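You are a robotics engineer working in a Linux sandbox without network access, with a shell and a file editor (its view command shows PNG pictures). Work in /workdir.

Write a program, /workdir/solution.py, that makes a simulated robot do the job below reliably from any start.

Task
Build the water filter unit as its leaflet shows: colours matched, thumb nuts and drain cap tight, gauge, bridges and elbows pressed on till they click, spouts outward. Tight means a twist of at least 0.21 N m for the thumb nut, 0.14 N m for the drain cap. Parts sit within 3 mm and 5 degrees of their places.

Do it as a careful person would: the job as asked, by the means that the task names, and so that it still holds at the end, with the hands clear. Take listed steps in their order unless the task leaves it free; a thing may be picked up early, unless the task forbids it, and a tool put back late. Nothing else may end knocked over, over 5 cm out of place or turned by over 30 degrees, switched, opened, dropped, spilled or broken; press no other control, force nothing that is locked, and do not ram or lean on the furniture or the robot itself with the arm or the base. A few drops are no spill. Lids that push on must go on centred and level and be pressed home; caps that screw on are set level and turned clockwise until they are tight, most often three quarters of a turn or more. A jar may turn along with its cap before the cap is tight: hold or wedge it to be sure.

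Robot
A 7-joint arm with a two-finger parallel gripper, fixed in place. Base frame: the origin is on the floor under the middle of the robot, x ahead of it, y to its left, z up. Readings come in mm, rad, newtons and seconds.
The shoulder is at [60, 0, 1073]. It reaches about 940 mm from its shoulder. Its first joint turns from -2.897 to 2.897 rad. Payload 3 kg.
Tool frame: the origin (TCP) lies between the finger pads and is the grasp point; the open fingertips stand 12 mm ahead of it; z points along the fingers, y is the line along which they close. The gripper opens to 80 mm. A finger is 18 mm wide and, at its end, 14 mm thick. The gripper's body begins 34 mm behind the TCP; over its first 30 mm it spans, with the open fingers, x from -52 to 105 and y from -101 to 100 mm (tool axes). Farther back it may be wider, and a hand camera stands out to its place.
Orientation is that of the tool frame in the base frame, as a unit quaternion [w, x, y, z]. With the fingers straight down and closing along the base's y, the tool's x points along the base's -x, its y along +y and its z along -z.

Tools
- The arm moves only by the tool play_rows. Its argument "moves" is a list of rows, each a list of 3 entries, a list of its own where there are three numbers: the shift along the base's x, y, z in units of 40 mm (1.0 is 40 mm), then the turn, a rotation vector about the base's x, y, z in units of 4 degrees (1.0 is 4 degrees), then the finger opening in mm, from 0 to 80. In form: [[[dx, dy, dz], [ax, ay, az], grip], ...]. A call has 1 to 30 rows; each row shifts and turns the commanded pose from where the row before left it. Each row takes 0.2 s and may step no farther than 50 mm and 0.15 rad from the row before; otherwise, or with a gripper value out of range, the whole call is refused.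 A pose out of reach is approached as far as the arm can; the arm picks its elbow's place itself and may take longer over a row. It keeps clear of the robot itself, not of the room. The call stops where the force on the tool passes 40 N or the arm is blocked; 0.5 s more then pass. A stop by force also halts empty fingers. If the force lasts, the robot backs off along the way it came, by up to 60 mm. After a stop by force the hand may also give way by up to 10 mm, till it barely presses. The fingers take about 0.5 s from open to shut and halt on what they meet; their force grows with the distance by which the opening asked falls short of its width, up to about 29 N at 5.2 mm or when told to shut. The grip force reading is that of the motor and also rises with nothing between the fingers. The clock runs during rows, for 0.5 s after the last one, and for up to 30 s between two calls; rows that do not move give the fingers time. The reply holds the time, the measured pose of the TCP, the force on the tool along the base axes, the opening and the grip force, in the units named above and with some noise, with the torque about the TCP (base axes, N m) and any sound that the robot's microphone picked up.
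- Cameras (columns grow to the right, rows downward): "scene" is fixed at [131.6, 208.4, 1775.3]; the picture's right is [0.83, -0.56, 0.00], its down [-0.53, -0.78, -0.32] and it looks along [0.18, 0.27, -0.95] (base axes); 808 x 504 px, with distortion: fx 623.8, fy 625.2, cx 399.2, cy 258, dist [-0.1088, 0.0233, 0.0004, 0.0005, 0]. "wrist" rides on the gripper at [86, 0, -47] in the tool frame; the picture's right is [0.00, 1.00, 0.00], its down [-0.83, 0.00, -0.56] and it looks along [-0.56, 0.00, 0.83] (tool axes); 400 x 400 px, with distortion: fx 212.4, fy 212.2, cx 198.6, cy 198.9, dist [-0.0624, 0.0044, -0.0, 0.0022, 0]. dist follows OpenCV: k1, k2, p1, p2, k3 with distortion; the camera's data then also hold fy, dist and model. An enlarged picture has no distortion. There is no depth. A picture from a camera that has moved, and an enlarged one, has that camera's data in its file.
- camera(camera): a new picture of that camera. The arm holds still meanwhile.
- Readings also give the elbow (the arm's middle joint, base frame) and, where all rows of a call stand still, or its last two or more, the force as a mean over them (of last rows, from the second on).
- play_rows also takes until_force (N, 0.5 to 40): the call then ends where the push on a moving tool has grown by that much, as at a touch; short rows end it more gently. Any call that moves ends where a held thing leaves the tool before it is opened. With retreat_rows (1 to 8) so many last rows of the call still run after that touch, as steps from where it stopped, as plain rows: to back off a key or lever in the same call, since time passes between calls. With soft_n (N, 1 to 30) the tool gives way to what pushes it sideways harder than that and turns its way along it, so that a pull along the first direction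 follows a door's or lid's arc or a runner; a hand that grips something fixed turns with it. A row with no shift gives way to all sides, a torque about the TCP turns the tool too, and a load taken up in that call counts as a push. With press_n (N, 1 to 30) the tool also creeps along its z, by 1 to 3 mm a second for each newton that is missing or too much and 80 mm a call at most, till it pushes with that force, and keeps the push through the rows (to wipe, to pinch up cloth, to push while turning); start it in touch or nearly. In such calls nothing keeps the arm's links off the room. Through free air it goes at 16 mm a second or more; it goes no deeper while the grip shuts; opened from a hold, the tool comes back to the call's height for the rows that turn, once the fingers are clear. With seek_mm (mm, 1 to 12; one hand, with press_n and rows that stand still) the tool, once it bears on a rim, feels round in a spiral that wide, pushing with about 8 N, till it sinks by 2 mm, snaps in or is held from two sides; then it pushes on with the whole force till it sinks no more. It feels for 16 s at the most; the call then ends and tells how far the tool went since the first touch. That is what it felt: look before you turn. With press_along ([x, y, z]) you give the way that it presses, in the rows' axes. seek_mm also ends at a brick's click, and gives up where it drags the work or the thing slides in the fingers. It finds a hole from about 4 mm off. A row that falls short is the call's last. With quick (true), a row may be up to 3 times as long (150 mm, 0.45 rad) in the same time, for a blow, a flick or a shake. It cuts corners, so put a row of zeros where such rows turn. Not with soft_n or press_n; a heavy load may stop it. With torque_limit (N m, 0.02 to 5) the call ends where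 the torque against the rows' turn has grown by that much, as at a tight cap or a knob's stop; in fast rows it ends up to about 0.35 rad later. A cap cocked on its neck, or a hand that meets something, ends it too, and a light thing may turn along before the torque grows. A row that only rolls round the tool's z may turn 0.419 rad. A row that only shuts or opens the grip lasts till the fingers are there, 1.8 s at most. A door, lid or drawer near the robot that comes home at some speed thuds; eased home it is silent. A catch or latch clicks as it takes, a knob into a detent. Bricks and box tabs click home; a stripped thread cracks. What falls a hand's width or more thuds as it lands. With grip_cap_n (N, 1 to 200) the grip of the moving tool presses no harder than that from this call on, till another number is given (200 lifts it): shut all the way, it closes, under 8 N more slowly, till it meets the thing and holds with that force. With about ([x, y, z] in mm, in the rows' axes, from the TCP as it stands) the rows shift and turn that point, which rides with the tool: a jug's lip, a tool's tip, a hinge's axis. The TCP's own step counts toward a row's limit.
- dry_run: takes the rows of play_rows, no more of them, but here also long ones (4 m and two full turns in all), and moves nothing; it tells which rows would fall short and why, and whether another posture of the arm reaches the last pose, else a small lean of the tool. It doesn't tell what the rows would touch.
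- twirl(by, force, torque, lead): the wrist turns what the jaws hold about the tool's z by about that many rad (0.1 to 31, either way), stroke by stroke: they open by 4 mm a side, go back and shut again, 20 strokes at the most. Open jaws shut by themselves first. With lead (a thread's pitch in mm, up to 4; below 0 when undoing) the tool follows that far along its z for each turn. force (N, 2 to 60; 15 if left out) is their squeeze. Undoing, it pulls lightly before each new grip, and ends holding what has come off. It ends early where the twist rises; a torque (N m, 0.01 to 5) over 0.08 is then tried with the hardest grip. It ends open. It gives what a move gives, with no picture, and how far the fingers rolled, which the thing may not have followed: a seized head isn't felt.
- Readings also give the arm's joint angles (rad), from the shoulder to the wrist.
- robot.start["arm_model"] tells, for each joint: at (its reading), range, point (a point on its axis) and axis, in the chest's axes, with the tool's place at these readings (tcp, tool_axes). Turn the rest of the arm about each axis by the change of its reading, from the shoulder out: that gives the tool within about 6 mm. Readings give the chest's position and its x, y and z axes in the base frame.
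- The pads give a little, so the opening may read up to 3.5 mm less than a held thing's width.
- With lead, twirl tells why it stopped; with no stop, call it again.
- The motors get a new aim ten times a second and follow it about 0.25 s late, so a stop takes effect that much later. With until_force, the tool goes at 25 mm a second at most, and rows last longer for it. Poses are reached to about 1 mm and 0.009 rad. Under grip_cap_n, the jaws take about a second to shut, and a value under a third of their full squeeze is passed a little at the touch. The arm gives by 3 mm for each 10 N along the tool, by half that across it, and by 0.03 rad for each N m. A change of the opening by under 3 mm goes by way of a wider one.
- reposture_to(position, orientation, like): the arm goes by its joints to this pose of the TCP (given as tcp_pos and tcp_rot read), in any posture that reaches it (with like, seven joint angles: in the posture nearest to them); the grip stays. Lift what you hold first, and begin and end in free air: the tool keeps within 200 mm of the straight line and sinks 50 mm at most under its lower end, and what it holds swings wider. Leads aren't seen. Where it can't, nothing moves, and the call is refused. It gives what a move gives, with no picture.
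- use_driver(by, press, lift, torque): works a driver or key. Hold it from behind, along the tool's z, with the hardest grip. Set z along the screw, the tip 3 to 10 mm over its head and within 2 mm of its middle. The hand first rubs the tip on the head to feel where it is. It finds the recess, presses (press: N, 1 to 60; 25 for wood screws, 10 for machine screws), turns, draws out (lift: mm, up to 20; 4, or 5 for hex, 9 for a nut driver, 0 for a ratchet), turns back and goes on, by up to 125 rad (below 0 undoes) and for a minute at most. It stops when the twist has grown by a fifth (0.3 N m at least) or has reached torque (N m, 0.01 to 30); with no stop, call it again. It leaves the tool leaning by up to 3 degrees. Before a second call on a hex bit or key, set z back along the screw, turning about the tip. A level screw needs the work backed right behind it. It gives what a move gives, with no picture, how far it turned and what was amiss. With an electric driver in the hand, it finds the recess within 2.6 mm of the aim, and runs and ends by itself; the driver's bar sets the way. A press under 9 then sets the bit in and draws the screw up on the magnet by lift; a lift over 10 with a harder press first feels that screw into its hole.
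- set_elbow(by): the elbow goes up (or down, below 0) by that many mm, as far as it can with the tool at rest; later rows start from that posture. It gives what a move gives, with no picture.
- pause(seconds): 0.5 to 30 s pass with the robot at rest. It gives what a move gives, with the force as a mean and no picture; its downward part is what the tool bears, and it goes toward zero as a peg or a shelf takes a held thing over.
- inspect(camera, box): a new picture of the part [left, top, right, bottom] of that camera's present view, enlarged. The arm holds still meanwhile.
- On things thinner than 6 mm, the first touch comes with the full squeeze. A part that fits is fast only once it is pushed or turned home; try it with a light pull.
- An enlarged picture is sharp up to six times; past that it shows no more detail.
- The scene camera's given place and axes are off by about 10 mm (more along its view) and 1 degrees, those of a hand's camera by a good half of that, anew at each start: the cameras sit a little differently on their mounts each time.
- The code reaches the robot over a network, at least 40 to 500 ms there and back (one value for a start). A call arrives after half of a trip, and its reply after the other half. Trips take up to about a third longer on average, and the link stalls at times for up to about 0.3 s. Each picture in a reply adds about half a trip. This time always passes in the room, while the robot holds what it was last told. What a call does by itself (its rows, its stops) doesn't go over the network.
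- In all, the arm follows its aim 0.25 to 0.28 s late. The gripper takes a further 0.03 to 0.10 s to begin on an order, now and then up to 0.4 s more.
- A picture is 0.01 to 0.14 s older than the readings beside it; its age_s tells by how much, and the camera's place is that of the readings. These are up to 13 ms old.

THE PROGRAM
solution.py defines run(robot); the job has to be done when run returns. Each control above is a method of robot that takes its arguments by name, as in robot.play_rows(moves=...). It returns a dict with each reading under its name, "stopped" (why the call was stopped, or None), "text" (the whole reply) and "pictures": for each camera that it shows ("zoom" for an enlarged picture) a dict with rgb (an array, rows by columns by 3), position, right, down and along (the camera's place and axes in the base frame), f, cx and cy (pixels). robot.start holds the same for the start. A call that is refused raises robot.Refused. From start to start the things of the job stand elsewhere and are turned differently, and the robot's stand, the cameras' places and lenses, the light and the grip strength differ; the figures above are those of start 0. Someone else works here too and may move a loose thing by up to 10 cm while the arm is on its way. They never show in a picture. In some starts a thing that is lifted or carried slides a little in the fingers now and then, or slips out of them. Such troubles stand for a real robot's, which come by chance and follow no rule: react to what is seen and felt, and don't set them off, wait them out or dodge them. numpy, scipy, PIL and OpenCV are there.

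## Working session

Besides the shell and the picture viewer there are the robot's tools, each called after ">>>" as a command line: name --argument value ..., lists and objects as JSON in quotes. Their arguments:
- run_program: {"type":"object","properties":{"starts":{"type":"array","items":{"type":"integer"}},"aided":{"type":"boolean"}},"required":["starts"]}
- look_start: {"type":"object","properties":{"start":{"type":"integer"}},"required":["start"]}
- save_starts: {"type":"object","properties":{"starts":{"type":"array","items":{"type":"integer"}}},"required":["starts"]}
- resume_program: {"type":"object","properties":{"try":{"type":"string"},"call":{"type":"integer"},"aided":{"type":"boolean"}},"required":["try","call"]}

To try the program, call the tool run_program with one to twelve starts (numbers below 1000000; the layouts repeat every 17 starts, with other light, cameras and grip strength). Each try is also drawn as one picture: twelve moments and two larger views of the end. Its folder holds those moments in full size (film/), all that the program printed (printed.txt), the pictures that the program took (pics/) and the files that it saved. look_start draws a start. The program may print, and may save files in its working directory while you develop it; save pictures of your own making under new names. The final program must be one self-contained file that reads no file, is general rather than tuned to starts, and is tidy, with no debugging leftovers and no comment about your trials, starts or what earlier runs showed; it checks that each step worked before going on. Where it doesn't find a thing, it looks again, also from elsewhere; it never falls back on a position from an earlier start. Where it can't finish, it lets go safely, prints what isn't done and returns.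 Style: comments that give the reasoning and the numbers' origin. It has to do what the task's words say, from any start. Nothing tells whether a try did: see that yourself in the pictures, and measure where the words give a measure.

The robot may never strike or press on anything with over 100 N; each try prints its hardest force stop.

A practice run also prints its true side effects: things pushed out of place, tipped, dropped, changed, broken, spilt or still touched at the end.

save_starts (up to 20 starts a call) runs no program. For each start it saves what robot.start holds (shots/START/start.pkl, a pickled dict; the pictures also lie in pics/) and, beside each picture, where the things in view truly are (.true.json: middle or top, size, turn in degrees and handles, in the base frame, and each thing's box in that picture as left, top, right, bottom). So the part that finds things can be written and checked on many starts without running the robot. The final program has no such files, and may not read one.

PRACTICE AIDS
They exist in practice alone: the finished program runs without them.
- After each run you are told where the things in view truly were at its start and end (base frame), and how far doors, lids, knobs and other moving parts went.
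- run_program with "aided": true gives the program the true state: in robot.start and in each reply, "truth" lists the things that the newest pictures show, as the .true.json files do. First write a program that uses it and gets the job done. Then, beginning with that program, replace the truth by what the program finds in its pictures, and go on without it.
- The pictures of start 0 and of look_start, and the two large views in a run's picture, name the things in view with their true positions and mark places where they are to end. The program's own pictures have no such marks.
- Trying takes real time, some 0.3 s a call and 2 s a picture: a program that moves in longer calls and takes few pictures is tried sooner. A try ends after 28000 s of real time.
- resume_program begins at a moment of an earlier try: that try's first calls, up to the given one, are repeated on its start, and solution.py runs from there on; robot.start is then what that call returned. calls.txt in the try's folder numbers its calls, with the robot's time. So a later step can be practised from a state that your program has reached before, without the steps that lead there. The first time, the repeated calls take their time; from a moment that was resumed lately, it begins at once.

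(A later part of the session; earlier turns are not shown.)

```bash
cd /workdir && cat src/60_plan.py src/70_scout.py
```

```text
# ---------------------------------------------------------------- planning

OVERHEAD = 175.0  # at this height the fingertips pass over any loose part, wherever it has got to
NO_LOAD = np.zeros((0, 4))


def in_steps(a, b, longest):
    """Postures from a to b, both included."""
    return np.linspace(a, b, int(np.ceil(np.max(np.abs(b - a) / longest))) + 1)


class Bench:
    """What is known to stand where."""

    def __init__(self, shoulder):
        # A first guess at the bench's height; the views of the base's labels measure it.
        self.base = Thing(BASE, Pose((0, 0, 740.0)))
        self.loose, self.fitted = [], []
        self.area = None  # the polygon round the places where the parts first stood
        # Till the bench is surveyed, all of it counts as being as high as a standing leaflet.
        self.furniture = Relief(self.base.pose, np.full((2, 2), 270))
        self.trunk = np.float32([[*shoulder[:2], 0, 0, 0, 110, shoulder[2] + 60]])

    @property
    def level(self):
        return self.base.pose.p[2]

    def inset(self, place):
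        """How far a place is within the area; the bench goes on for a part's radius, 13 mm, beyond that."""
        return cv2.pointPolygonTest(self.area, tuple(place[:2]), True)

    def things(self, without=()):
        return [thing for thing in [self.base] + self.fitted + self.loose if thing not in without]

    def columns(self, without=(), extra=()):
        return np.vstack([self.trunk] + [columns_of(thing.kind, thing.pose)
                                         for thing in self.things(without) + list(extra)])

    def hiders(self, without=()):
        return [solid for thing in self.things(without) for solid in thing.hiders]

    def move_base(self, pose):
        shift = pose @ self.base.pose.inv()
        for thing in [self.base] + self.fitted:
            thing.pose = shift @ thing.pose


class Pilot:
    """Chooses postures and paths that keep the robot clear of what is on the bench."""

    def __init__(self, arm, bench):
        self.arm, self.bench, self.chain = arm, bench, arm.chain
        self.spurned = []  # poses of the tool at which something has gone wrong

    def bearing(self, point):
        return heading(point - self.chain.shoulder)

    def balls(self, q, opening, load=NO_LOAD):
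        """Balls that cover the arm and what it carries, in each posture."""
        *_, tcp, R = self.chain.forward(q)
        return np.concatenate([in_frames(np.vstack([finger_balls(opening), HAND_BALLS, load]), tcp, R),
                               self.chain.forearm(q)], 1)

    def room(self, balls, columns, reach):
        return np.minimum(gaps(balls, columns, reach), self.bench.furniture.gaps(balls))

    def hand_strain(self, p, R, opening, columns):
        fingers, hand = in_frames(finger_balls(opening), p, R), in_frames(HAND_BALLS, p, R)
        # What the fingertips stay above, such as a part's seat, doesn't cramp them.
        tips = (fingers[..., 2] - fingers[..., 3]).min()
        height = (hand[..., 2] - hand[..., 3]).min(1) - self.bench.level
        return (strain(self.room(fingers, columns[columns[:, 6] > tips], FINGER_GAPS[1]), FINGER_GAPS)
                + strain(np.minimum(self.room(hand, columns, HAND_GAPS[1]), height), HAND_GAPS))

    def arm_strain(self, q, columns):
        # A wrist near its stops or a nearly straight elbow leaves little freedom to correct.
        low, high = self.chain.rolls(q)
        return (strain(self.room(self.chain.forearm(q), columns, ARM_GAPS[1]), ARM_GAPS) + 0.3 * np.abs(q[:, 2])
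                + 0.1 * strain(np.minimum(q[:, 6] - low, high - q[:, 6]), (0, 1)) + 0.3 * ramp(q[:, 3], 1.0, 0.5))

    def rate(self, tools, opening, columns):
        """The best posture for each tool pose, and how awkward it is; inf where there is none."""
        p, R = stacked(tools)
        q, (hand, arm) = np.zeros((len(p), 7)), np.full((2, len(p)), np.inf)
        near = self.chain.within_reach(p, R)
        if near.any():
            hand[near] = self.hand_strain(p[near], R[near], opening, columns)
        # The next try comes from another side: 20 mm or 25 degrees count as different.
        for pose in self.spurned:
            hand += 0.5 * ((np.linalg.norm(p - pose.p, axis=1) < 20) & (np.sum(R * pose.R, (1, 2)) > 2.81))
        # The elbow swings aside only where that may get the forearm past something.
        for swivel in (0, -0.4, 0.4, -0.8, 0.8, -1.2, 1.2):
            todo = np.flatnonzero(hand + 0.3 * abs(swivel) + 0.3 < (hand + arm).min() if swivel else hand < np.inf)
            if len(todo):
                postures, reached = self.chain.solve(p[todo], R[todo], self.chain.seeds(p[todo], R[todo], swivel))
                cost = np.where(reached, self.arm_strain(postures, columns), np.inf)
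                better = cost < arm[todo]
                q[todo[better]], arm[todo[better]] = postures[better], cost[better]
        return q, hand + arm

    def widest_roll(self, tool, q, opening, limit):
        """The longest arc that the last joint alone can turn there: the turn to its start, and its length."""
        turns = np.arange(*self.chain.rolls(q), 3 * DEG) - q[6]
        tools = [tool @ Pose.flat(0, 0, 0, by) for by in turns]
        arcs, count = ndimage.label(self.hand_strain(*stacked(tools), opening, self.bench.columns()) <= limit)
        if not count:
            raise Setback("no room to turn the hand")
        arc = turns[arcs == 1 + np.bincount(arcs)[1:].argmax()]
        return arc[0], arc[-1] - arc[0]

    def ascents(self, pose, q, height):
        """Pairs of postures: straight over the pose as near that height as the arm gets, and at that height.

        Where the arm is too short for that, the second is drawn in, toward the shoulder or aslant.
        """
        def first_reached(poses):
            postures, reached = self.chain.solve(*stacked(poses), q, drift=True)
            # An elbow at 0.7 rad has 5 mm of reach in hand, about the model's error.
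            return list(postures[reached & (postures[:, 3] > 0.7)][:1])

        ups = [pose.raised(by) for by in np.linspace(max(height - pose.p[2], 0), 0, 8)]
        top = first_reached(ups[:1])
        if top:
            return [2 * top]
        top, inward = first_reached(ups) or [q], unit((self.chain.shoulder - pose.p) * [1, 1, 0])
        drawn_in = [first_reached([ups[0].shifted(turn(angle * DEG * UP) @ inward * by) for by in range(20, 220, 20)])
                    for angle in (0, -55, 55)]
        return [top + posture for posture in drawn_in if posture]

    def route(self, tool, q, over, load, floor):
        """The postures of the lowest way, by the joints, between a straight rise and a straight descent."""
        start, columns, end = self.arm.pose, self.bench.columns(), tool.p[2] + over
        heights = np.arange(min(start.p[2], end), self.bench.level + 540, 20)
        for margin, height in itertools.product((18, 6), heights):
            for up, down in itertools.product(self.ascents(start, self.arm.q, height),
                                              self.ascents(tool, q, max(height, end))):
                ends = list(itertools.pairwise(up + down[::-1]))
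                # These steps move the hand by about 15 mm.
                legs = [self.balls(in_steps(a, b, [.017, .023, .03, .023, .03, .03, .04]), self.arm.width, load)
                        for a, b in ends]
                lowest = (legs[1][..., 2] - legs[1][..., 3]).min() - self.bench.level
                if lowest > floor and self.room(np.vstack(legs), columns, 20).min() > margin:
                    # Short legs stay near the straight line, so the robot doesn't pick a way of its own.
                    return np.vstack([up[0]] + [in_steps(a, b, [0.8] * 6 + [3])[1:] for a, b in ends])
        raise Setback("no clear way there")

    def travel(self, tool, q, over=0, load=NO_LOAD, floor=OVERHEAD - 20):
        """Goes over a pose that has the posture q, by that much or as high as the arm gets there.

        load holds balls for a thing in the hand; nothing goes lower than floor over the bench on the way.
        """
        arm, postures = self.arm, self.route(tool, q, over, load, floor)
        way = list(map(Pose, *self.chain.forward(postures)[2:]))
        # The model is some mm off, so the last pose is put right over the true one.
        rise, top = way[0].p[2] - arm.pose.p[2], way[-1].p[2] - tool.p[2]
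        way[-1] = tool.raised(top)
        try:
            if not ((rise < 4 or arm.rise(rise)) and all(map(arm.go, way[1:], postures[1:]))
                    and (top < over + 4 or arm.follow([tool.raised(over)]))):
                raise Setback("stopped on the way")
        except Refusal:
            # A higher way has other legs; this ends at the latest where no way is found.
            self.travel(tool, q, over, load, floor + 50)

    def visit(self, goals):
        """Goes to the first of these poses that has room; False if none has."""
        q, cost = self.rate(goals, self.arm.grip, self.bench.columns())
        for i in np.flatnonzero(cost < 0.5)[:1]:
            self.travel(goals[i], q[i])
            return True
        return False
# ---------------------------------------------------------------- getting to know the bench

class Scout:
    """Finds the base, the parts and whatever else is in the way."""

    def __init__(self, eyes, pilot):
        self.eyes, self.pilot, self.arm, self.bench = eyes, pilot, pilot.arm, pilot.bench
        self.unsure = []  # places where something may have been moved or dropped
        self.missed = []  # things that were once taken for gone

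    def look_down_on(self, point, height, yaws=(0,), leans=(-15, -25, -5, 5)):
        """Brings the hand to that height over the bench, or 60 mm more, its camera looking at the point.

        Yaws count in degrees from the arm's own direction; the first that can be reached is taken.
        """
        return self.pilot.visit([
            self.eyes.pose_for(point, hand_axes(self.pilot.bearing(point) + yaw * DEG, lean * DEG), z)
            for z, yaw, lean in itertools.product(self.bench.level + height + np.array([0, 60]), yaws, leans)])

    def from_three_sides(self, point, height, picture):
        views = [picture() for yaws in ((0, 180), (-80, -50, -110), (80, 50, 110))
                 if self.look_down_on(point, height, yaws)]
        return views or [picture()]

    def search(self, views, thing):
        return Search(views, self.bench.things([thing]), thing.bottom)

    def locate_base(self):
        """The scene camera shows roughly where the base is, unless the arm is in its way."""
        views = [View(picture) for picture in self.eyes.robot.start["pictures"].values()]
        for view in views:
            view.balance()
        self.arm.fingers(80)
        self.arm.rise(max(self.bench.level + 350 - self.arm.pose.p[2], 0))
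        ahead = self.pilot.bearing(self.arm.pose.p)
        for swing in (0, -60, 60, -100, 100):
            if swing:
                yaw = ahead + swing * DEG
                spot = Pose.flat(*self.pilot.chain.shoulder[:2], self.bench.level + 400, yaw)([380, 0, 0])
                self.pilot.visit([Pose(spot, hand_axes(yaw))])
                views = [self.eyes.scene(), self.eyes.wide()]
            pose = find_base(views, self.bench.level)
            if pose and self.look_down_on(pose.p, 350):
                view = self.eyes.wide()
                view.balance()
                self.eyes.gain = view.gain
                pose = find_base([view], self.bench.level)
                if pose:
                    self.bench.base.pose = pose
                    return
        raise Setback("the base was not found")

    def calibrate(self):
        """Views from all round, and steep and slanted ones, part the camera's errors from the base's."""
        base, views = self.bench.base.pose, []
        for yaws, leans, height in (((0,), (-34, -25, -15), 315), ((-75, -60), (-10, -20, -30), 315),
                                    ((0,), (10, 0), 315), ((50,), (-25, -15, -5), 420),
                                    ((100, 80), (0, -12, -25), 315), ((175, 160), (-20, -30, -40), 315)):
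            if self.look_down_on(base(LABEL_SPOTS.mean(0)), height, yaws, leans):
                views += [self.eyes.zoom(base(spot), 45) for spot in LABEL_SPOTS]
        self.bench.base.pose = self.eyes.calibrate(views, base)

    def check_base(self):
        """Measures the base's place anew from its labels, wherever it has got to."""
        bench = self.bench
        for yaws in ((0, -40, 40), (60, -60, 0), (-60, 0)):
            self.look_down_on(bench.base.pose(LABEL_SPOTS.mean(0)), 350, yaws, (-30, -22, -15))
            rough = find_base([self.eyes.wide()], bench.level) or bench.base.pose
            views = [self.eyes.zoom(rough(spot), 35) for spot in LABEL_SPOTS]
            # The lettering would catch a fit that starts more than 4 mm off.
            starts = [bench.base.pose, find_base(views + [self.eyes.wide()], bench.level) or rough]
            for base in starts:
                x, share = fit(views, BASE.solids, ("red", "blue"), lambda x: base @ Pose.flat(*x[:2], 0, x[2]),
                               np.zeros(3), [5, 5, 0.04], (3, 1.5, 1), bench.hiders([bench.base]))
                if share > 0.8:
                    return bench.move_base(base @ Pose.flat(*x[:2], 0, x[2]))
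        raise Setback("the base isn't where it was")

    def survey(self, yaws=(0,), fallen=False):
        """Pictures the bench all round the base, and finds the missing parts and the furniture."""
        bench, groups = self.bench, []
        for aim in ((-290, 130), (-300, -80), (0, -100), (230, -80), (230, 150), (130, 330), (0, 150), (-200, 330)):
            if self.look_down_on(bench.base.pose([*aim, 0]), 370, yaws, (-22, -15, -5, 5)):
                first, group = self.arm.pose, [self.eyes.wide()]
                # Two steps at right angles let edges of any direction show their parallax.
                for side in (-1, 1):
                    self.arm.follow([first.shifted(first.R @ [50, side * 35, 0] * [1, 1, 0])])
                    group.append(self.eyes.wide())
                groups.append(group)
        views = sum(groups, [])
        if fallen:
            self.take_stock([group[0] for group in groups])
        else:
            for kind in filter(self.missing, KINDS):
                found = Search(views, bench.things(), bench.level).find(kind, kind.rests[:1], self.near_base)
                bench.loose += [thing for score, thing in found[:self.missing(kind)] if score > SURE]
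            # The bench goes on behind the base, where the leaflet stands.
            places = [thing.pose.p for thing in bench.things()] + list(bench.base.pose(grid([-160, 160], 200, 0)))
            bench.area = cv2.convexHull(np.float32(places)[:, :2].copy())
        free = Search(views, bench.things(), bench.level).free
        points = np.vstack([stereo_points(group, bench.level, free[group[0]]) for group in groups])
        bench.furniture = furniture_relief(points, bench.base.pose, bench.columns())
        return views

    def near_base(self, place):
        return np.linalg.norm(place - self.bench.base.pose.p) < 560

    def on_unit(self, place):
        return np.all(np.abs(self.bench.base.pose.inv()(place)[:2]) < [170, 70])

    def missing(self, kind):
        return kind.count - sum(thing.kind is kind for thing in self.bench.things())

    def unseen(self, views, things, least):
        """Those of the things whose place is in sight, but shows too little of their paint."""
        scores = [self.search(views, thing).score(thing) for thing in things]
        return [thing for thing, score in zip(things, scores) if score is not None and score < least]

    def take_stock(self, views):
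        """Forgets the parts that are gone from their places, and finds missing ones however they lie."""
        bench = self.bench
        for thing in self.unseen(views, bench.loose, 0.3):
            bench.loose.remove(thing)
        for kind in filter(self.missing, KINDS):
            levels = ((0, self.near_base), (PLATE_TOP, self.near_base), (SHOULDER, self.on_unit), (HEAD_TOP, self.on_unit))
            found = [pair for height, allowed in levels
                     for pair in Search(views, bench.things(), bench.level + height).find(kind, kind.rests, allowed)]
            tried = []
            for score, thing in sorted(found, key=lambda pair: -pair[0]):
                fresh = all(np.linalg.norm((thing.middle - other)[:2]) > 30 for other in tried)
                if self.missing(kind) and score > 0.35 and fresh and len(tried) < kind.count + 2:
                    tried.append(thing.middle)
                    bench.loose += self.examined(thing)

    def examined(self, rough):
        """The part as close pictures from three sides show it to lie, in a list; none if it isn't there."""
        kind, options = rough.kind, []
        views = self.from_three_sides(rough.middle, 240, lambda: self.eyes.zoom(rough.corners, 25))
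        search = Search(views, self.bench.things(), rough.bottom)
        starts = [rough] + [search.best(kind.turned(rest, point)) for rest in kind.rests if kind is not HEAD
                            for point in search.crossing(kind.mark(rest)[0], rough.middle)]
        for start in starts:
            thing, share = search.refined(start, (9, 6, 4, 2), 0.15)
            if thing.pose.tilt < 8 * DEG:
                thing.pose = Pose.about(thing.middle, np.cross(thing.pose.R[:, 2], UP)) @ thing.pose
                thing.pose = Pose.flat(*thing.pose.p, thing.pose.yaw)
            if thing.bottom < self.bench.level + 3:
                thing.pose = thing.pose.raised(self.bench.level - thing.bottom)
            thing, share = search.refined(thing, (2, 1))
            options.append((share + 0.5 * (search.score(thing) or 0), thing))
        merit, thing = max(options, key=lambda option: option[0])
        return [thing] if merit > 0.85 else []

    def look_again(self, all_over=False):
        """Looks where something may have changed and, while parts are missing, all over the bench."""
        while self.unsure:
            place = np.append(self.unsure[-1][:2], self.bench.level)
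            self.unsure = [other for other in self.unsure if np.linalg.norm((other - place)[:2]) > 90]
            self.take_stock(self.from_three_sides(place, 280, self.eyes.wide))
        for yaw in (-50, 50):
            if any(map(self.missing, KINDS)) or all_over and yaw < 0:
                self.survey((yaw, yaw / 2, 0), fallen=True)

    def lose(self, thing):
        self.bench.loose.remove(thing)
        self.unsure.append(thing.middle)

    def close_look(self, thing):
        """The part as an enlarged picture shows it, and the share of its outline that fits."""
        search = self.search([self.eyes.zoom(thing.corners, 12)], thing)
        found, share = search.closest(thing)
        if share < 0.7:
            other = search.closest(search.climbed(thing))
            found, share = other if other[1] > share + 0.1 else (found, share)
        return found, share

    def review(self, held=()):
        """Checks that the loose parts round the hand are still where they were; held ones hide them."""
        view = self.eyes.wide()
        view.hiders += held
        # Glare can make a part seem gone from one side, so none is taken for gone twice at a place.
        near = [thing for thing in self.bench.loose if np.linalg.norm((thing.middle - view.tool.p)[:2]) < 200
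                and all(np.linalg.norm(thing.middle - other.middle) > 8 for other in self.missed)]
        for thing in self.unseen([view], near, 0.25):
            found, share = self.close_look(thing)
            if share < 0.55 or np.linalg.norm(found.middle - thing.middle) > 8:
                self.missed.append(thing)
                self.lose(thing)
                raise Setback(f"the {thing.kind.name} has been moved")

    def pinpoint(self, thing):
        """Measures a loose part's place from close by; a plan holds only if it is about as expected."""
        found, share = self.close_look(thing)
        if share < 0.5:
            self.lose(thing)
            raise Setback(f"the {thing.kind.name} isn't where it was")
        turned = wrap(rotvec(found.pose.R @ thing.pose.R.T)[2], thing.kind.period or 2 * np.pi)
        shift = np.linalg.norm(found.middle - thing.middle)
        thing.pose = Pose.about(found.middle, (turned - rotvec(found.pose.R @ thing.pose.R.T)[2]) * UP) @ found.pose
        if shift > 10 or abs(turned) > 12 * DEG:
            raise Setback(f"the {thing.kind.name} stands otherwise than it seemed")

    def socket_colours(self, views):
        """The cartridges' colours from IN to OUT; black is the socket that shows none of the others."""
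        around = np.arange(24) * np.pi / 12
        rim = np.column_stack([25 * np.cos(around), 25 * np.sin(around), np.full(24, SOCKET_TOP)])
        votes = {}
        for x, colour in itertools.product(SOCKET_XS, CARTRIDGES):
            points = self.bench.base.pose(rim + [x, ROW_Y, 0])
            votes[x, colour] = colour in HUES and sum(
                likeness(view.sample(uv[None]), colour).mean()
                for view in views for uv in [view.project(points)] if view.inside(uv).all())
        colours = max(itertools.permutations(CARTRIDGES),
                      key=lambda order: sum(votes[pair] for pair in zip(SOCKET_XS, order)))
        for socket, colour in zip(SOCKETS, colours):
            socket.colour = colour
        return colours
```

```bash
cd /workdir && cat src/62_grips.py
```

```text
# ---------------------------------------------------------------- choosing grips

RELEASE = 9.0  # how much wider than a part the fingers open to let it go, or to take it in a tight place
AWKWARD = 1.3  # from this cost on, a part is better moved to an open place first
# A cartridge's foot that pushes a part: its radius, how far behind the part it comes down, and how high it skims.
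RAKE_RADIUS, RUN_UP, SKIM = 22.0, 7.0, 3.0


@dataclass(eq=False)
class Grip:
    """The tool's pose in a part's frame, the width between the pads and how insecure that is."""
    pose: Pose
    width: float
    cost: float


@dataclass
class Reach:
    """A pose of the tool, the arm's posture there and how awkward that is."""
    tool: Pose = None
    q: np.ndarray = None
    opening: float = 0
    cost: float = 0
    sweep: float = 0  # how far along its y the tool stands off the part, which one finger then sweeps in


@dataclass
class Stroke:
    """A push on a thing with the foot of a cartridge, which goes the way from where the arm starts."""
    thing: Thing = None
    moved: Pose = None
    way: np.ndarray = None
    grip: Grip = None
    start: Reach = None
    balls: np.ndarray = None  # the room that the arm, the cartridge and the thing pass through
    cost: float = np.inf


@dataclass
class Move:
    """A way to take a thing to its seat or, with no step, to a free place on the bench, maybe after a stroke."""
    thing: Thing
    grip: Grip = None
    pick: Reach = None
    place: Reach = None
    cost: float = np.inf
    step: Step = None
    stroke: Stroke = None

    def __bool__(self):
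        return bool(self.cost < np.inf)

    @property
    def goal(self):
        return self.place.tool @ self.grip.pose.inv()


def cheapest(options):
    return min(options, key=lambda option: option.cost)


def first(moves):
    return next(filter(None, moves), Move(None))


@lru_cache
def spins(period):
    """The turns about its axis after which a part looks the same."""
    return [Pose.flat(0, 0, 0, yaw) for yaw in np.arange(0, 2 * np.pi - 1e-6, period or 5 * DEG)]


def alike(thing, period):
    """The poses that differ from the thing's by a turn about its upright axis."""
    return [thing.pose @ spin for spin in spins(period)] if thing.stands else [thing.pose]


def sole(lean):
    """How high the TCP is when the fingers' lowest corner is a good mm over the ground."""
    return FINGERTIP * np.cos(lean) + 9 * np.sin(abs(lean)) + 1.3


def touch(kind, grip, x=0):
    """The length of the line on which the pads bear; they span 18 mm in x and reach from -8 to 12 in z."""
    line = grip.inv()(grid(x, 0, np.arange(*kind.waist, 0.5)))
    return np.sum((np.abs(line[:, 0]) < 9) & (np.abs(line[:, 2] - 2) < 10)) / 2


@lru_cache
def standing_grips(kind, upright):
    """The ways to hold a standing part, the best first.

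    The flat pads keep a part as it stood, so the hand may lean, which lengthens its reach.
    """
    options = []
    for lean, height, (yaw, x, width), side, short in itertools.product(
            np.array([0] if upright else [0, -10, 10, -20, 20, -30, 30, -40, -50]) * DEG, kind.grips,
            [(0, 0, kind.width), *kind.spans], (0, np.pi) if kind.period > np.pi else (0,),
            (0,) if kind.period or upright else (0, 6)):
        pose = Pose((x - short * np.sign(lean), 0, max(height, sole(lean))), hand_axes(yaw + side, lean))
        # An elbow's spout should be on the camera's side, where its yaw shows.
        hidden = kind in ELBOWS.values() and not yaw + side
        if touch(kind, pose, x) >= 4 and (lean or not short):
            options.append(Grip(pose, width, 0.6 * lean ** 2 + 0.15 * (height > kind.grips[0]) + 0.05 * short
                                + 0.4 * bool(yaw or x or hidden) + 0.2 * ramp(touch(kind, pose, x), 6, 4)))
    return sorted(options, key=lambda grip: grip.cost)


LEANS = np.arange(-50, 51, 5) * DEG


@lru_cache(16)
def fallen_grips(kind, pose):
    """The ways to hold a part as it lies, closing along one of its level axes, the best first."""
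    corners, axis, options = pose(kind.corners), pose.R[:, 2], []
    if kind.period:
        lines = pose.R.T
    elif abs(axis[2]) < 0.95:
        lines = [unit(np.cross(axis, UP)), axis]
    else:
        lines = [turn(yaw * UP)[0] for yaw in np.arange(0, 180, 30) * DEG]
    for line, side, lean, lower, short in itertools.product(
            [line for line in lines if abs(line[2]) < 0.5], (-np.pi / 2, np.pi / 2), LEANS[LEANS < 0.55],
            (0,) if kind.period else (0, 6), (0, 5)):
        R, p = hand_axes(heading(line) + side, lean), pose([0, 0, kind.grips[0] - lower])
        across = (corners - p) @ R[:, 1]
        p += R[:, 1] * (across.min() + across.max()) / 2 - short * R[:, 2]
        p[2] = max(p[2], corners[:, 2].min() + sole(lean))
        grip = pose.inv() @ Pose(p, R)
        # The palm begins 34 mm behind the TCP.
        if np.ptp(across) < 55 and touch(kind, grip) >= 4 and grip.inv()(kind.corners)[:, 2].min() > -31:
            options.append(Grip(grip, np.ptp(across), 0.2 * lean ** 2 + 0.02 * short + 0.3 * ramp(touch(kind, grip), 12, 4)))
    return sorted(options, key=lambda grip: grip.cost)


def turnings(thing):
    """The ways to take a fallen part and turn it by leaning the hand: the cost, the grip and the part then.

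    The lean can change by 75 degrees or so over the bench; a part falls the rest of the way by itself.
    """
    kind, options = thing.kind, []
    foot = kind.corners[kind.corners[:, 2] < 1, 1].max()
    totter = 0.7 * np.arctan(2 * foot / kind.corners[:, 2].max())
    for grip, lean in itertools.product(fallen_grips(kind, thing.pose), LEANS):
        turned = Thing(kind, Pose(UP * sole(lean), hand_axes(0, lean)) @ grip.pose.inv())
        tilt, drop = turned.pose.tilt, max(turned.bottom, 0)
        # Short of standing it up, one may lay it on its side from its head, or just lay it handier.
        cost = (0.7 * tilt / totter if tilt < totter else np.inf if abs(tilt - np.pi / 2) > 0.2
                else abs(tilt - np.pi / 2) + (1.5 if thing.pose.tilt > 2 else 3))
        if cost < np.inf and drop < 5:
            turned.pose = turned.pose.shifted(-np.append(turned.middle[:2], turned.bottom - drop))
            options.append((cost + grip.cost + 0.1 * drop, grip, turned))
    return sorted(options, key=lambda option: option[0])


class Planner:
    """Decides which part is moved next, and finds grips with room at both ends of its way."""

    def __init__(self, pilot):
        self.pilot, self.bench = pilot, pilot.bench
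        self.checked, self.known = set(), {}
        self.reserved = []  # pairs of a thing that is being freed and balls for the room that this needs

    def balls(self, reach):
        return self.pilot.balls(reach.q[None], reach.opening)

    def reach(self, poses, grip, opening, columns, span=0, sweep=0):
        """The least awkward way to hold a part so in one of these poses, with span more to either side."""
        hold = grip.pose @ Pose((0, sweep, 0))
        tools = [pose @ hold for pose in poses]
        q, cost = self.pilot.rate(tools, opening, columns)
        cost = np.max([np.roll(cost, by) for by in range(-span, span + 1)], 0)
        i = cost.argmin()
        return Reach(tools[i], q[i], opening, cost[i], sweep)

    def recalled(self, work, columns, *question):
        """What work gives, worked out only once for as long as the situation stays the same."""
        key = (hash(columns.tobytes()), self.bench.furniture, len(self.pilot.spurned), *question)
            self.known[key] = work()

    def pick(self, thing, grip, columns, limit=np.inf):
        """Wide open fingers are safest; in tight places they open less, or come down off centre."""
        best, ways = Reach(cost=np.inf), [(0, grip.width + 2 * RELEASE, 0), (0.15, grip.width + RELEASE, 0)]
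        # Only squat parts slide without tipping.
        sweep = {HEAD: 8, GAUGE: 16, NUT: 20, CAP: 20, RING: 20}.get(thing.kind)
        if sweep and thing.stands:
            ways += [(0.6, grip.width + RELEASE + 2 * sweep, side * sweep) for side in (-1, 1)]
        for cost, opening, sweep in ways:
            if cost < min(best.cost - 0.05, limit):
                reach = self.recalled(lambda: self.reach(alike(thing, thing.kind.period), grip, opening, columns, 0, sweep),
                                      columns, thing.pose, grip, opening, sweep)
                best = cheapest([best, replace(reach, cost=reach.cost + cost)])
        return best

    def move(self, thing, goals, columns, step=None, limit=np.inf):
        """The best way to bring the thing to one of the goals, or with none, just to take it."""
        kind, best, screwed = thing.kind, Move(thing), bool(step and thing.kind.twist)
        for grip in standing_grips(kind, screwed or kind is HEAD) if thing.stands else fallen_grips(kind, thing.pose):
            spare = min(best.cost - 0.1, limit) - grip.cost
            if spare <= 0:
                break
            pick = self.pick(thing, grip, columns, spare)
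            if pick.cost < spare:
                # Screwing takes strokes of 60 degrees at least.
                place = self.reach(goals, grip, grip.width + RELEASE, columns, 6 * screwed) if goals else Reach()
                best = cheapest([best, Move(thing, grip, pick, place, grip.cost + pick.cost + place.cost, step)])
        return best

    def taking(self, thing, without=(), limit=np.inf):
        return self.move(thing, None, self.bench.columns([thing, *without]), limit=limit)

    def fitting(self, thing, step, columns, limit=np.inf):
        seated = Thing(step.kind, self.bench.base.pose @ step.seat)
        return self.move(thing, alike(seated, step.kind.period), columns, step, limit)

    def later(self, thing, steps, without=(), limit=np.inf):
        """The cost of fitting the thing once its turn has come and the unit has grown."""
        bench = self.bench
        if not thing.stands or thing.bottom > bench.level + 4:
            return np.inf
        turn_of = {step.kind: n for n, group in enumerate(steps) for step in group}
        n = turn_of[thing.kind]
        step = next(step for step in steps[n] if step.kind is thing.kind)
        gone = [other for other in bench.loose if turn_of[other.kind] < n]
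        seated = [Thing(s.kind, bench.base.pose @ s.seat) for s in sum(steps[:n + 1], []) if s is not step]
        return self.fitting(thing, step, bench.columns([thing, *gone, *without], seated), limit).cost

    def free_places(self, thing):
        """Places on the bench within easy reach, the roomiest first."""
        bench = self.bench
        places = bench.base.pose(grid(np.arange(-450, 450, 15), np.arange(-300, 300, 15), 0))
        away = np.linalg.norm((places - self.pilot.chain.shoulder)[:, :2], axis=1)
        places = places[(away > 280) & (away < 760) & [bench.inset(place) > 0 for place in places]]
        balls = np.append(places, np.zeros((len(places), 1)), 1)[:, None]
        columns = bench.columns([thing], [Thing(HEAD, bench.base.pose @ Pose((0, ROW_Y, HEAD_SEAT)))])
        # The fingers need room from all things; the hand, thrice as wide, from tall ones and the unit to be.
        tall = columns[:, 6] > bench.level + (60 if thing.kind.grips[0] < 60 else 170)
        room = np.min([gaps(balls, columns, 90), gaps(balls, columns[tall], 270) / 3 + 10,
                       bench.furniture.gaps(balls)], 0)
        while room.max() > 32:
            place = places[room.argmax()]
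            room[np.linalg.norm(places - place, axis=1) < 45] = 0
            yield place

    def spares_reserved(self, thing, moved):
        return all(gaps(balls, columns_of(moved.kind, moved.pose)) > 25 for other, balls in self.reserved
                   if other is not thing and other in self.bench.things())

    def aside(self, thing, steps):
        """A move to a free place from which the thing will be easy to fit."""
        kind, best, taking = thing.kind, Move(thing), self.taking(thing)
        if kind is HEAD or not taking:
            return best
        if not thing.stands:
            return self.righting(thing)
        columns, period = self.bench.columns([thing]), min(kind.period, np.pi)
        options = (Thing(kind, Pose.flat(*place, yaw)) for place in self.free_places(thing)
                   for yaw in np.arange(0, period or 0.1, 30 * DEG) + self.bench.base.pose.yaw)
        options = (moved for moved in options if self.spares_reserved(thing, moved))
        for moved in itertools.islice(options, 48 if period else 12):
            cost = self.later(moved, steps, [thing], AWKWARD - 0.2)
            if cost < AWKWARD - 0.2:
                move = self.move(thing, alike(moved, period), columns, limit=best.cost - cost)
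                best = cheapest([best, replace(move, cost=move.cost + cost)])
                if best.cost < taking.cost + 0.6:
                    break
        return best

    def righting(self, thing):
        """A move that stands a fallen part on a free place, or lays it there so that the next one can."""
        best, columns = Move(thing), self.bench.columns([thing])
        places = list(itertools.islice(self.free_places(thing), 6))
        for cost, grip, turned in turnings(thing):
            if cost >= best.cost - 0.2:
                break
            pick = self.pick(thing, grip, columns)
            if places and cost + pick.cost < best.cost - 0.2:
                goals = [Pose.flat(*place, yaw) @ turned.pose for place in places for yaw in np.arange(0, 360, 20) * DEG]
                ends = in_frames(grid(0, 0, thing.kind.waist, 40), *stacked(goals))
                # To stand it up, the hand leans toward a part's top, which is easiest on the robot's side.
                goals = [goal for goal, room in zip(goals, self.pilot.room(ends, columns, 1)) if goal.tilt < 1
                         or room > 0 and np.cos(heading(goal.R[:, 2]) - self.pilot.bearing(goal.p)) < -0.8]
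                place = self.reach(goals, grip, grip.width + RELEASE, columns) if goals else Reach(cost=np.inf)
                best = cheapest([best, Move(thing, grip, pick, place, cost + pick.cost + place.cost)])
        return best

    def putting_down(self, thing, grip):
        """Where the part in the hand can be put: on the bench where it came from, or else on a free place."""
        origin = np.append(thing.middle[:2], thing.bottom)
        for place in itertools.chain([origin] * int(origin[2] < self.bench.level + 4), self.free_places(thing)):
            poses = alike(Thing(thing.kind, thing.pose.shifted(place - origin)), min(thing.kind.period, np.pi))
            reach = self.reach(poses, grip, grip.width + RELEASE, self.bench.columns())
            if reach.cost < AWKWARD and all(np.linalg.norm(reach.tool.p - pose.p) > 25 for pose in self.pilot.spurned):
                return Move(thing, grip, reach, reach, reach.cost)
        raise Setback(f"no place to put the {thing.kind.name} down")

    def unblocking(self, thing, steps):
        """A move that clears away a loose part that keeps the hand from the thing."""
        def remoteness(other):
            return np.linalg.norm(other.pose.p - thing.pose.p) / (1 + other.kind.waist[1] / 60)

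        blockers = sorted((other for other in self.bench.loose if other is not thing and other.kind is not HEAD),
                          key=remoteness)[:6]
        freed = self.taking(thing, blockers)
        enough = min(self.taking(thing).cost - 0.5, freed.cost + 0.5)
        if not freed.cost < enough:
            return Move(thing)
        for blocker in blockers[::-1]:
            fewer = [other for other in blockers if other is not blocker]
            move = self.taking(thing, fewer, enough)
            if move.cost < enough:
                blockers, freed = fewer, move
        self.reserved.append((thing, self.balls(freed.pick)))
        return first(self.aside(blocker, steps) for blocker in blockers)

    def stroke(self, thing, moved, grip, columns):
        """The least awkward way to push the thing to the pose moved, with a cartridge in this grip."""
        pilot, level, along = self.pilot, self.bench.level, unit(moved.p - thing.pose.p)
        waist = thing.pose([0, 0, np.mean(thing.kind.waist)])
        behind = waist - along * (np.max((waist - thing.corners) @ along) + RAKE_RADIUS + RUN_UP)
        way, feet = moved.p - thing.pose.p + RUN_UP * along, []
        # A slanting cartridge reaches further, but the raised side of its foot would pass over a low part.
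        for yaw, slant in grid(np.arange(0, 360, 15), [0, -15, 15]) * DEG:
            R = turn(yaw * UP) @ turn([0, -slant, 0])
            height = level + SKIM + RAKE_RADIUS * np.sin(abs(slant))
            if height - RAKE_RADIUS * R[:, 2] @ along < level + thing.kind.waist[1] - 3:
                feet.append(Pose(behind + R[:, 2] * (height - behind[2]) / R[2, 2], R))
        tools, shares = [foot @ grip.pose for foot in feet], np.linspace(0, 1, 5)
        (p, R), (q, cost) = stacked(tools), pilot.rate(tools, grip.width, columns)
        best = Stroke()
        for i in np.argsort(cost)[:6]:
            if cost[i] < best.cost:
                places, axes = p[i] + np.outer(shares, way), np.tile(R[i], (len(shares), 1, 1))
                postures, reached = pilot.chain.solve(places, axes, q[i], drift=True)
                strains = pilot.hand_strain(places, axes, grip.width, columns) + pilot.arm_strain(postures, columns)
                rake = in_frames(grid(0, 0, [5, 35, 65, 95, 120], RAKE_RADIUS),
                                 *stacked([feet[i].shifted(share * way) for share in shares]))
                total = (grip.cost + 0.2 * bool(feet[i].tilt) + max(cost[i], strains.max())
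                         + strain(pilot.room(rake, columns, 15).min(), (3, 15)))
                if reached.all() and total < best.cost:
                    balls = np.concatenate([rake, pilot.balls(postures, grip.width)], 1)
                    best = Stroke(thing, moved, way, grip, Reach(tools[i], q[i]), balls.reshape(1, -1, 4), total)
        return best

    def strokes(self, thing, length, columns):
        """The strokes of that length that would bring the thing to where it is easy to take, the best first."""
        grips = [grip for grip in standing_grips(CARTRIDGES["black"], False) if grip.cost < 0.33 and not grip.pose.p[0]]
        radius, options = np.linalg.norm(thing.kind.corners[:, :2], axis=1).max(), []
        for yaw in np.arange(0, 360, 15) * DEG:
            shift = turn(yaw * UP) @ [length, 0, 0]
            moved = Thing(thing.kind, thing.pose.shifted(shift))
            track = np.insert(thing.middle + np.outer(np.linspace(0.2, 1, 5), shift), 3, radius, 1)[None]
            if self.bench.inset(moved.pose.p) < -12 or self.pilot.room(track, columns, 9) < 8:
                continue
            stroke = cheapest(self.stroke(thing, moved.pose, grip, columns) for grip in grips)
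            freed = stroke.cost < 2 * AWKWARD and self.move(moved, None, columns, limit=AWKWARD - 0.2)
            if freed:
                options.append(replace(stroke, cost=stroke.cost + freed.cost,
                                       balls=np.hstack([stroke.balls, track, self.balls(freed.pick)])))
        return sorted(options, key=lambda option: option.cost)

    def raking(self, thing, steps):
        """A move toward pushing a part from behind a post with a cartridge, over which the wrist clears the post."""
        bench, fixed = self.bench, self.bench.columns(self.bench.loose)
        rakes = [other for other in bench.loose if other.kind in CARTRIDGES.values() and other.stands]
        if not rakes or thing in rakes or thing.kind is HEAD or not thing.stands:
            return Move(thing)
        # A round foot sheds a round part sideways, by an angle that grows fivefold over 100 mm.
        for stroke in itertools.chain.from_iterable(
                self.recalled(lambda: self.strokes(thing, length, fixed), fixed, thing.pose, length)
                for length in (75, 105, 45)):
            in_way = [other for other in bench.loose
                      if other is not thing and gaps(stroke.balls, columns_of(other.kind, other.pose)) < 10]
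            self.reserved.append((thing, stroke.balls))
            if in_way:
                move = first(remedy(other, steps) for remedy in (self.aside, self.unblocking) for other in in_way)
            else:
                move = cheapest(Move(rake, stroke.grip, pick, pick, pick.cost, None, stroke) for rake in rakes
                                for pick in [self.pick(rake, stroke.grip, bench.columns([rake]))])
            if move:
                return move
        return Move(thing)

    def making_room(self, things, steps):
        """A move that gets one of these things out of a place where it is, or will be, hard to take."""
        costs = {thing: self.later(thing, steps) for thing in things}
        hard = {thing: self.taking(thing).cost for thing in things if costs[thing] > AWKWARD}
        return first(itertools.chain(
            (self.aside(thing, steps) for thing in hard if hard[thing] < min(AWKWARD, costs[thing] - 0.5)),
            (self.unblocking(thing, steps) for thing in hard if hard[thing] >= AWKWARD),
            (self.raking(thing, steps) for thing in hard if hard[thing] > AWKWARD + 0.3),
            (self.aside(thing, steps) for thing in hard if AWKWARD <= hard[thing] < costs[thing] - 0.5)))

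    def next_move(self, steps):
        """steps holds what remains of the leaflet, in groups."""
        bench = self.bench
        # What the growing unit would shut in is first set down in the open.
        move = self.making_room([thing for thing in bench.loose if thing not in self.checked], steps)
        if move:
            self.checked.clear()
            return move
        self.checked, self.reserved = set(bench.loose), []
        due = {step.kind: step for step in steps[0][::-1]}
        things = [thing for thing in bench.loose if thing.kind in due]
        moves = [self.fitting(thing, due[thing.kind], bench.columns([thing])) for thing in things if thing.stands]
        return cheapest(moves + [Move(None)]) or first(self.unblocking(thing, steps) for thing in things)
```

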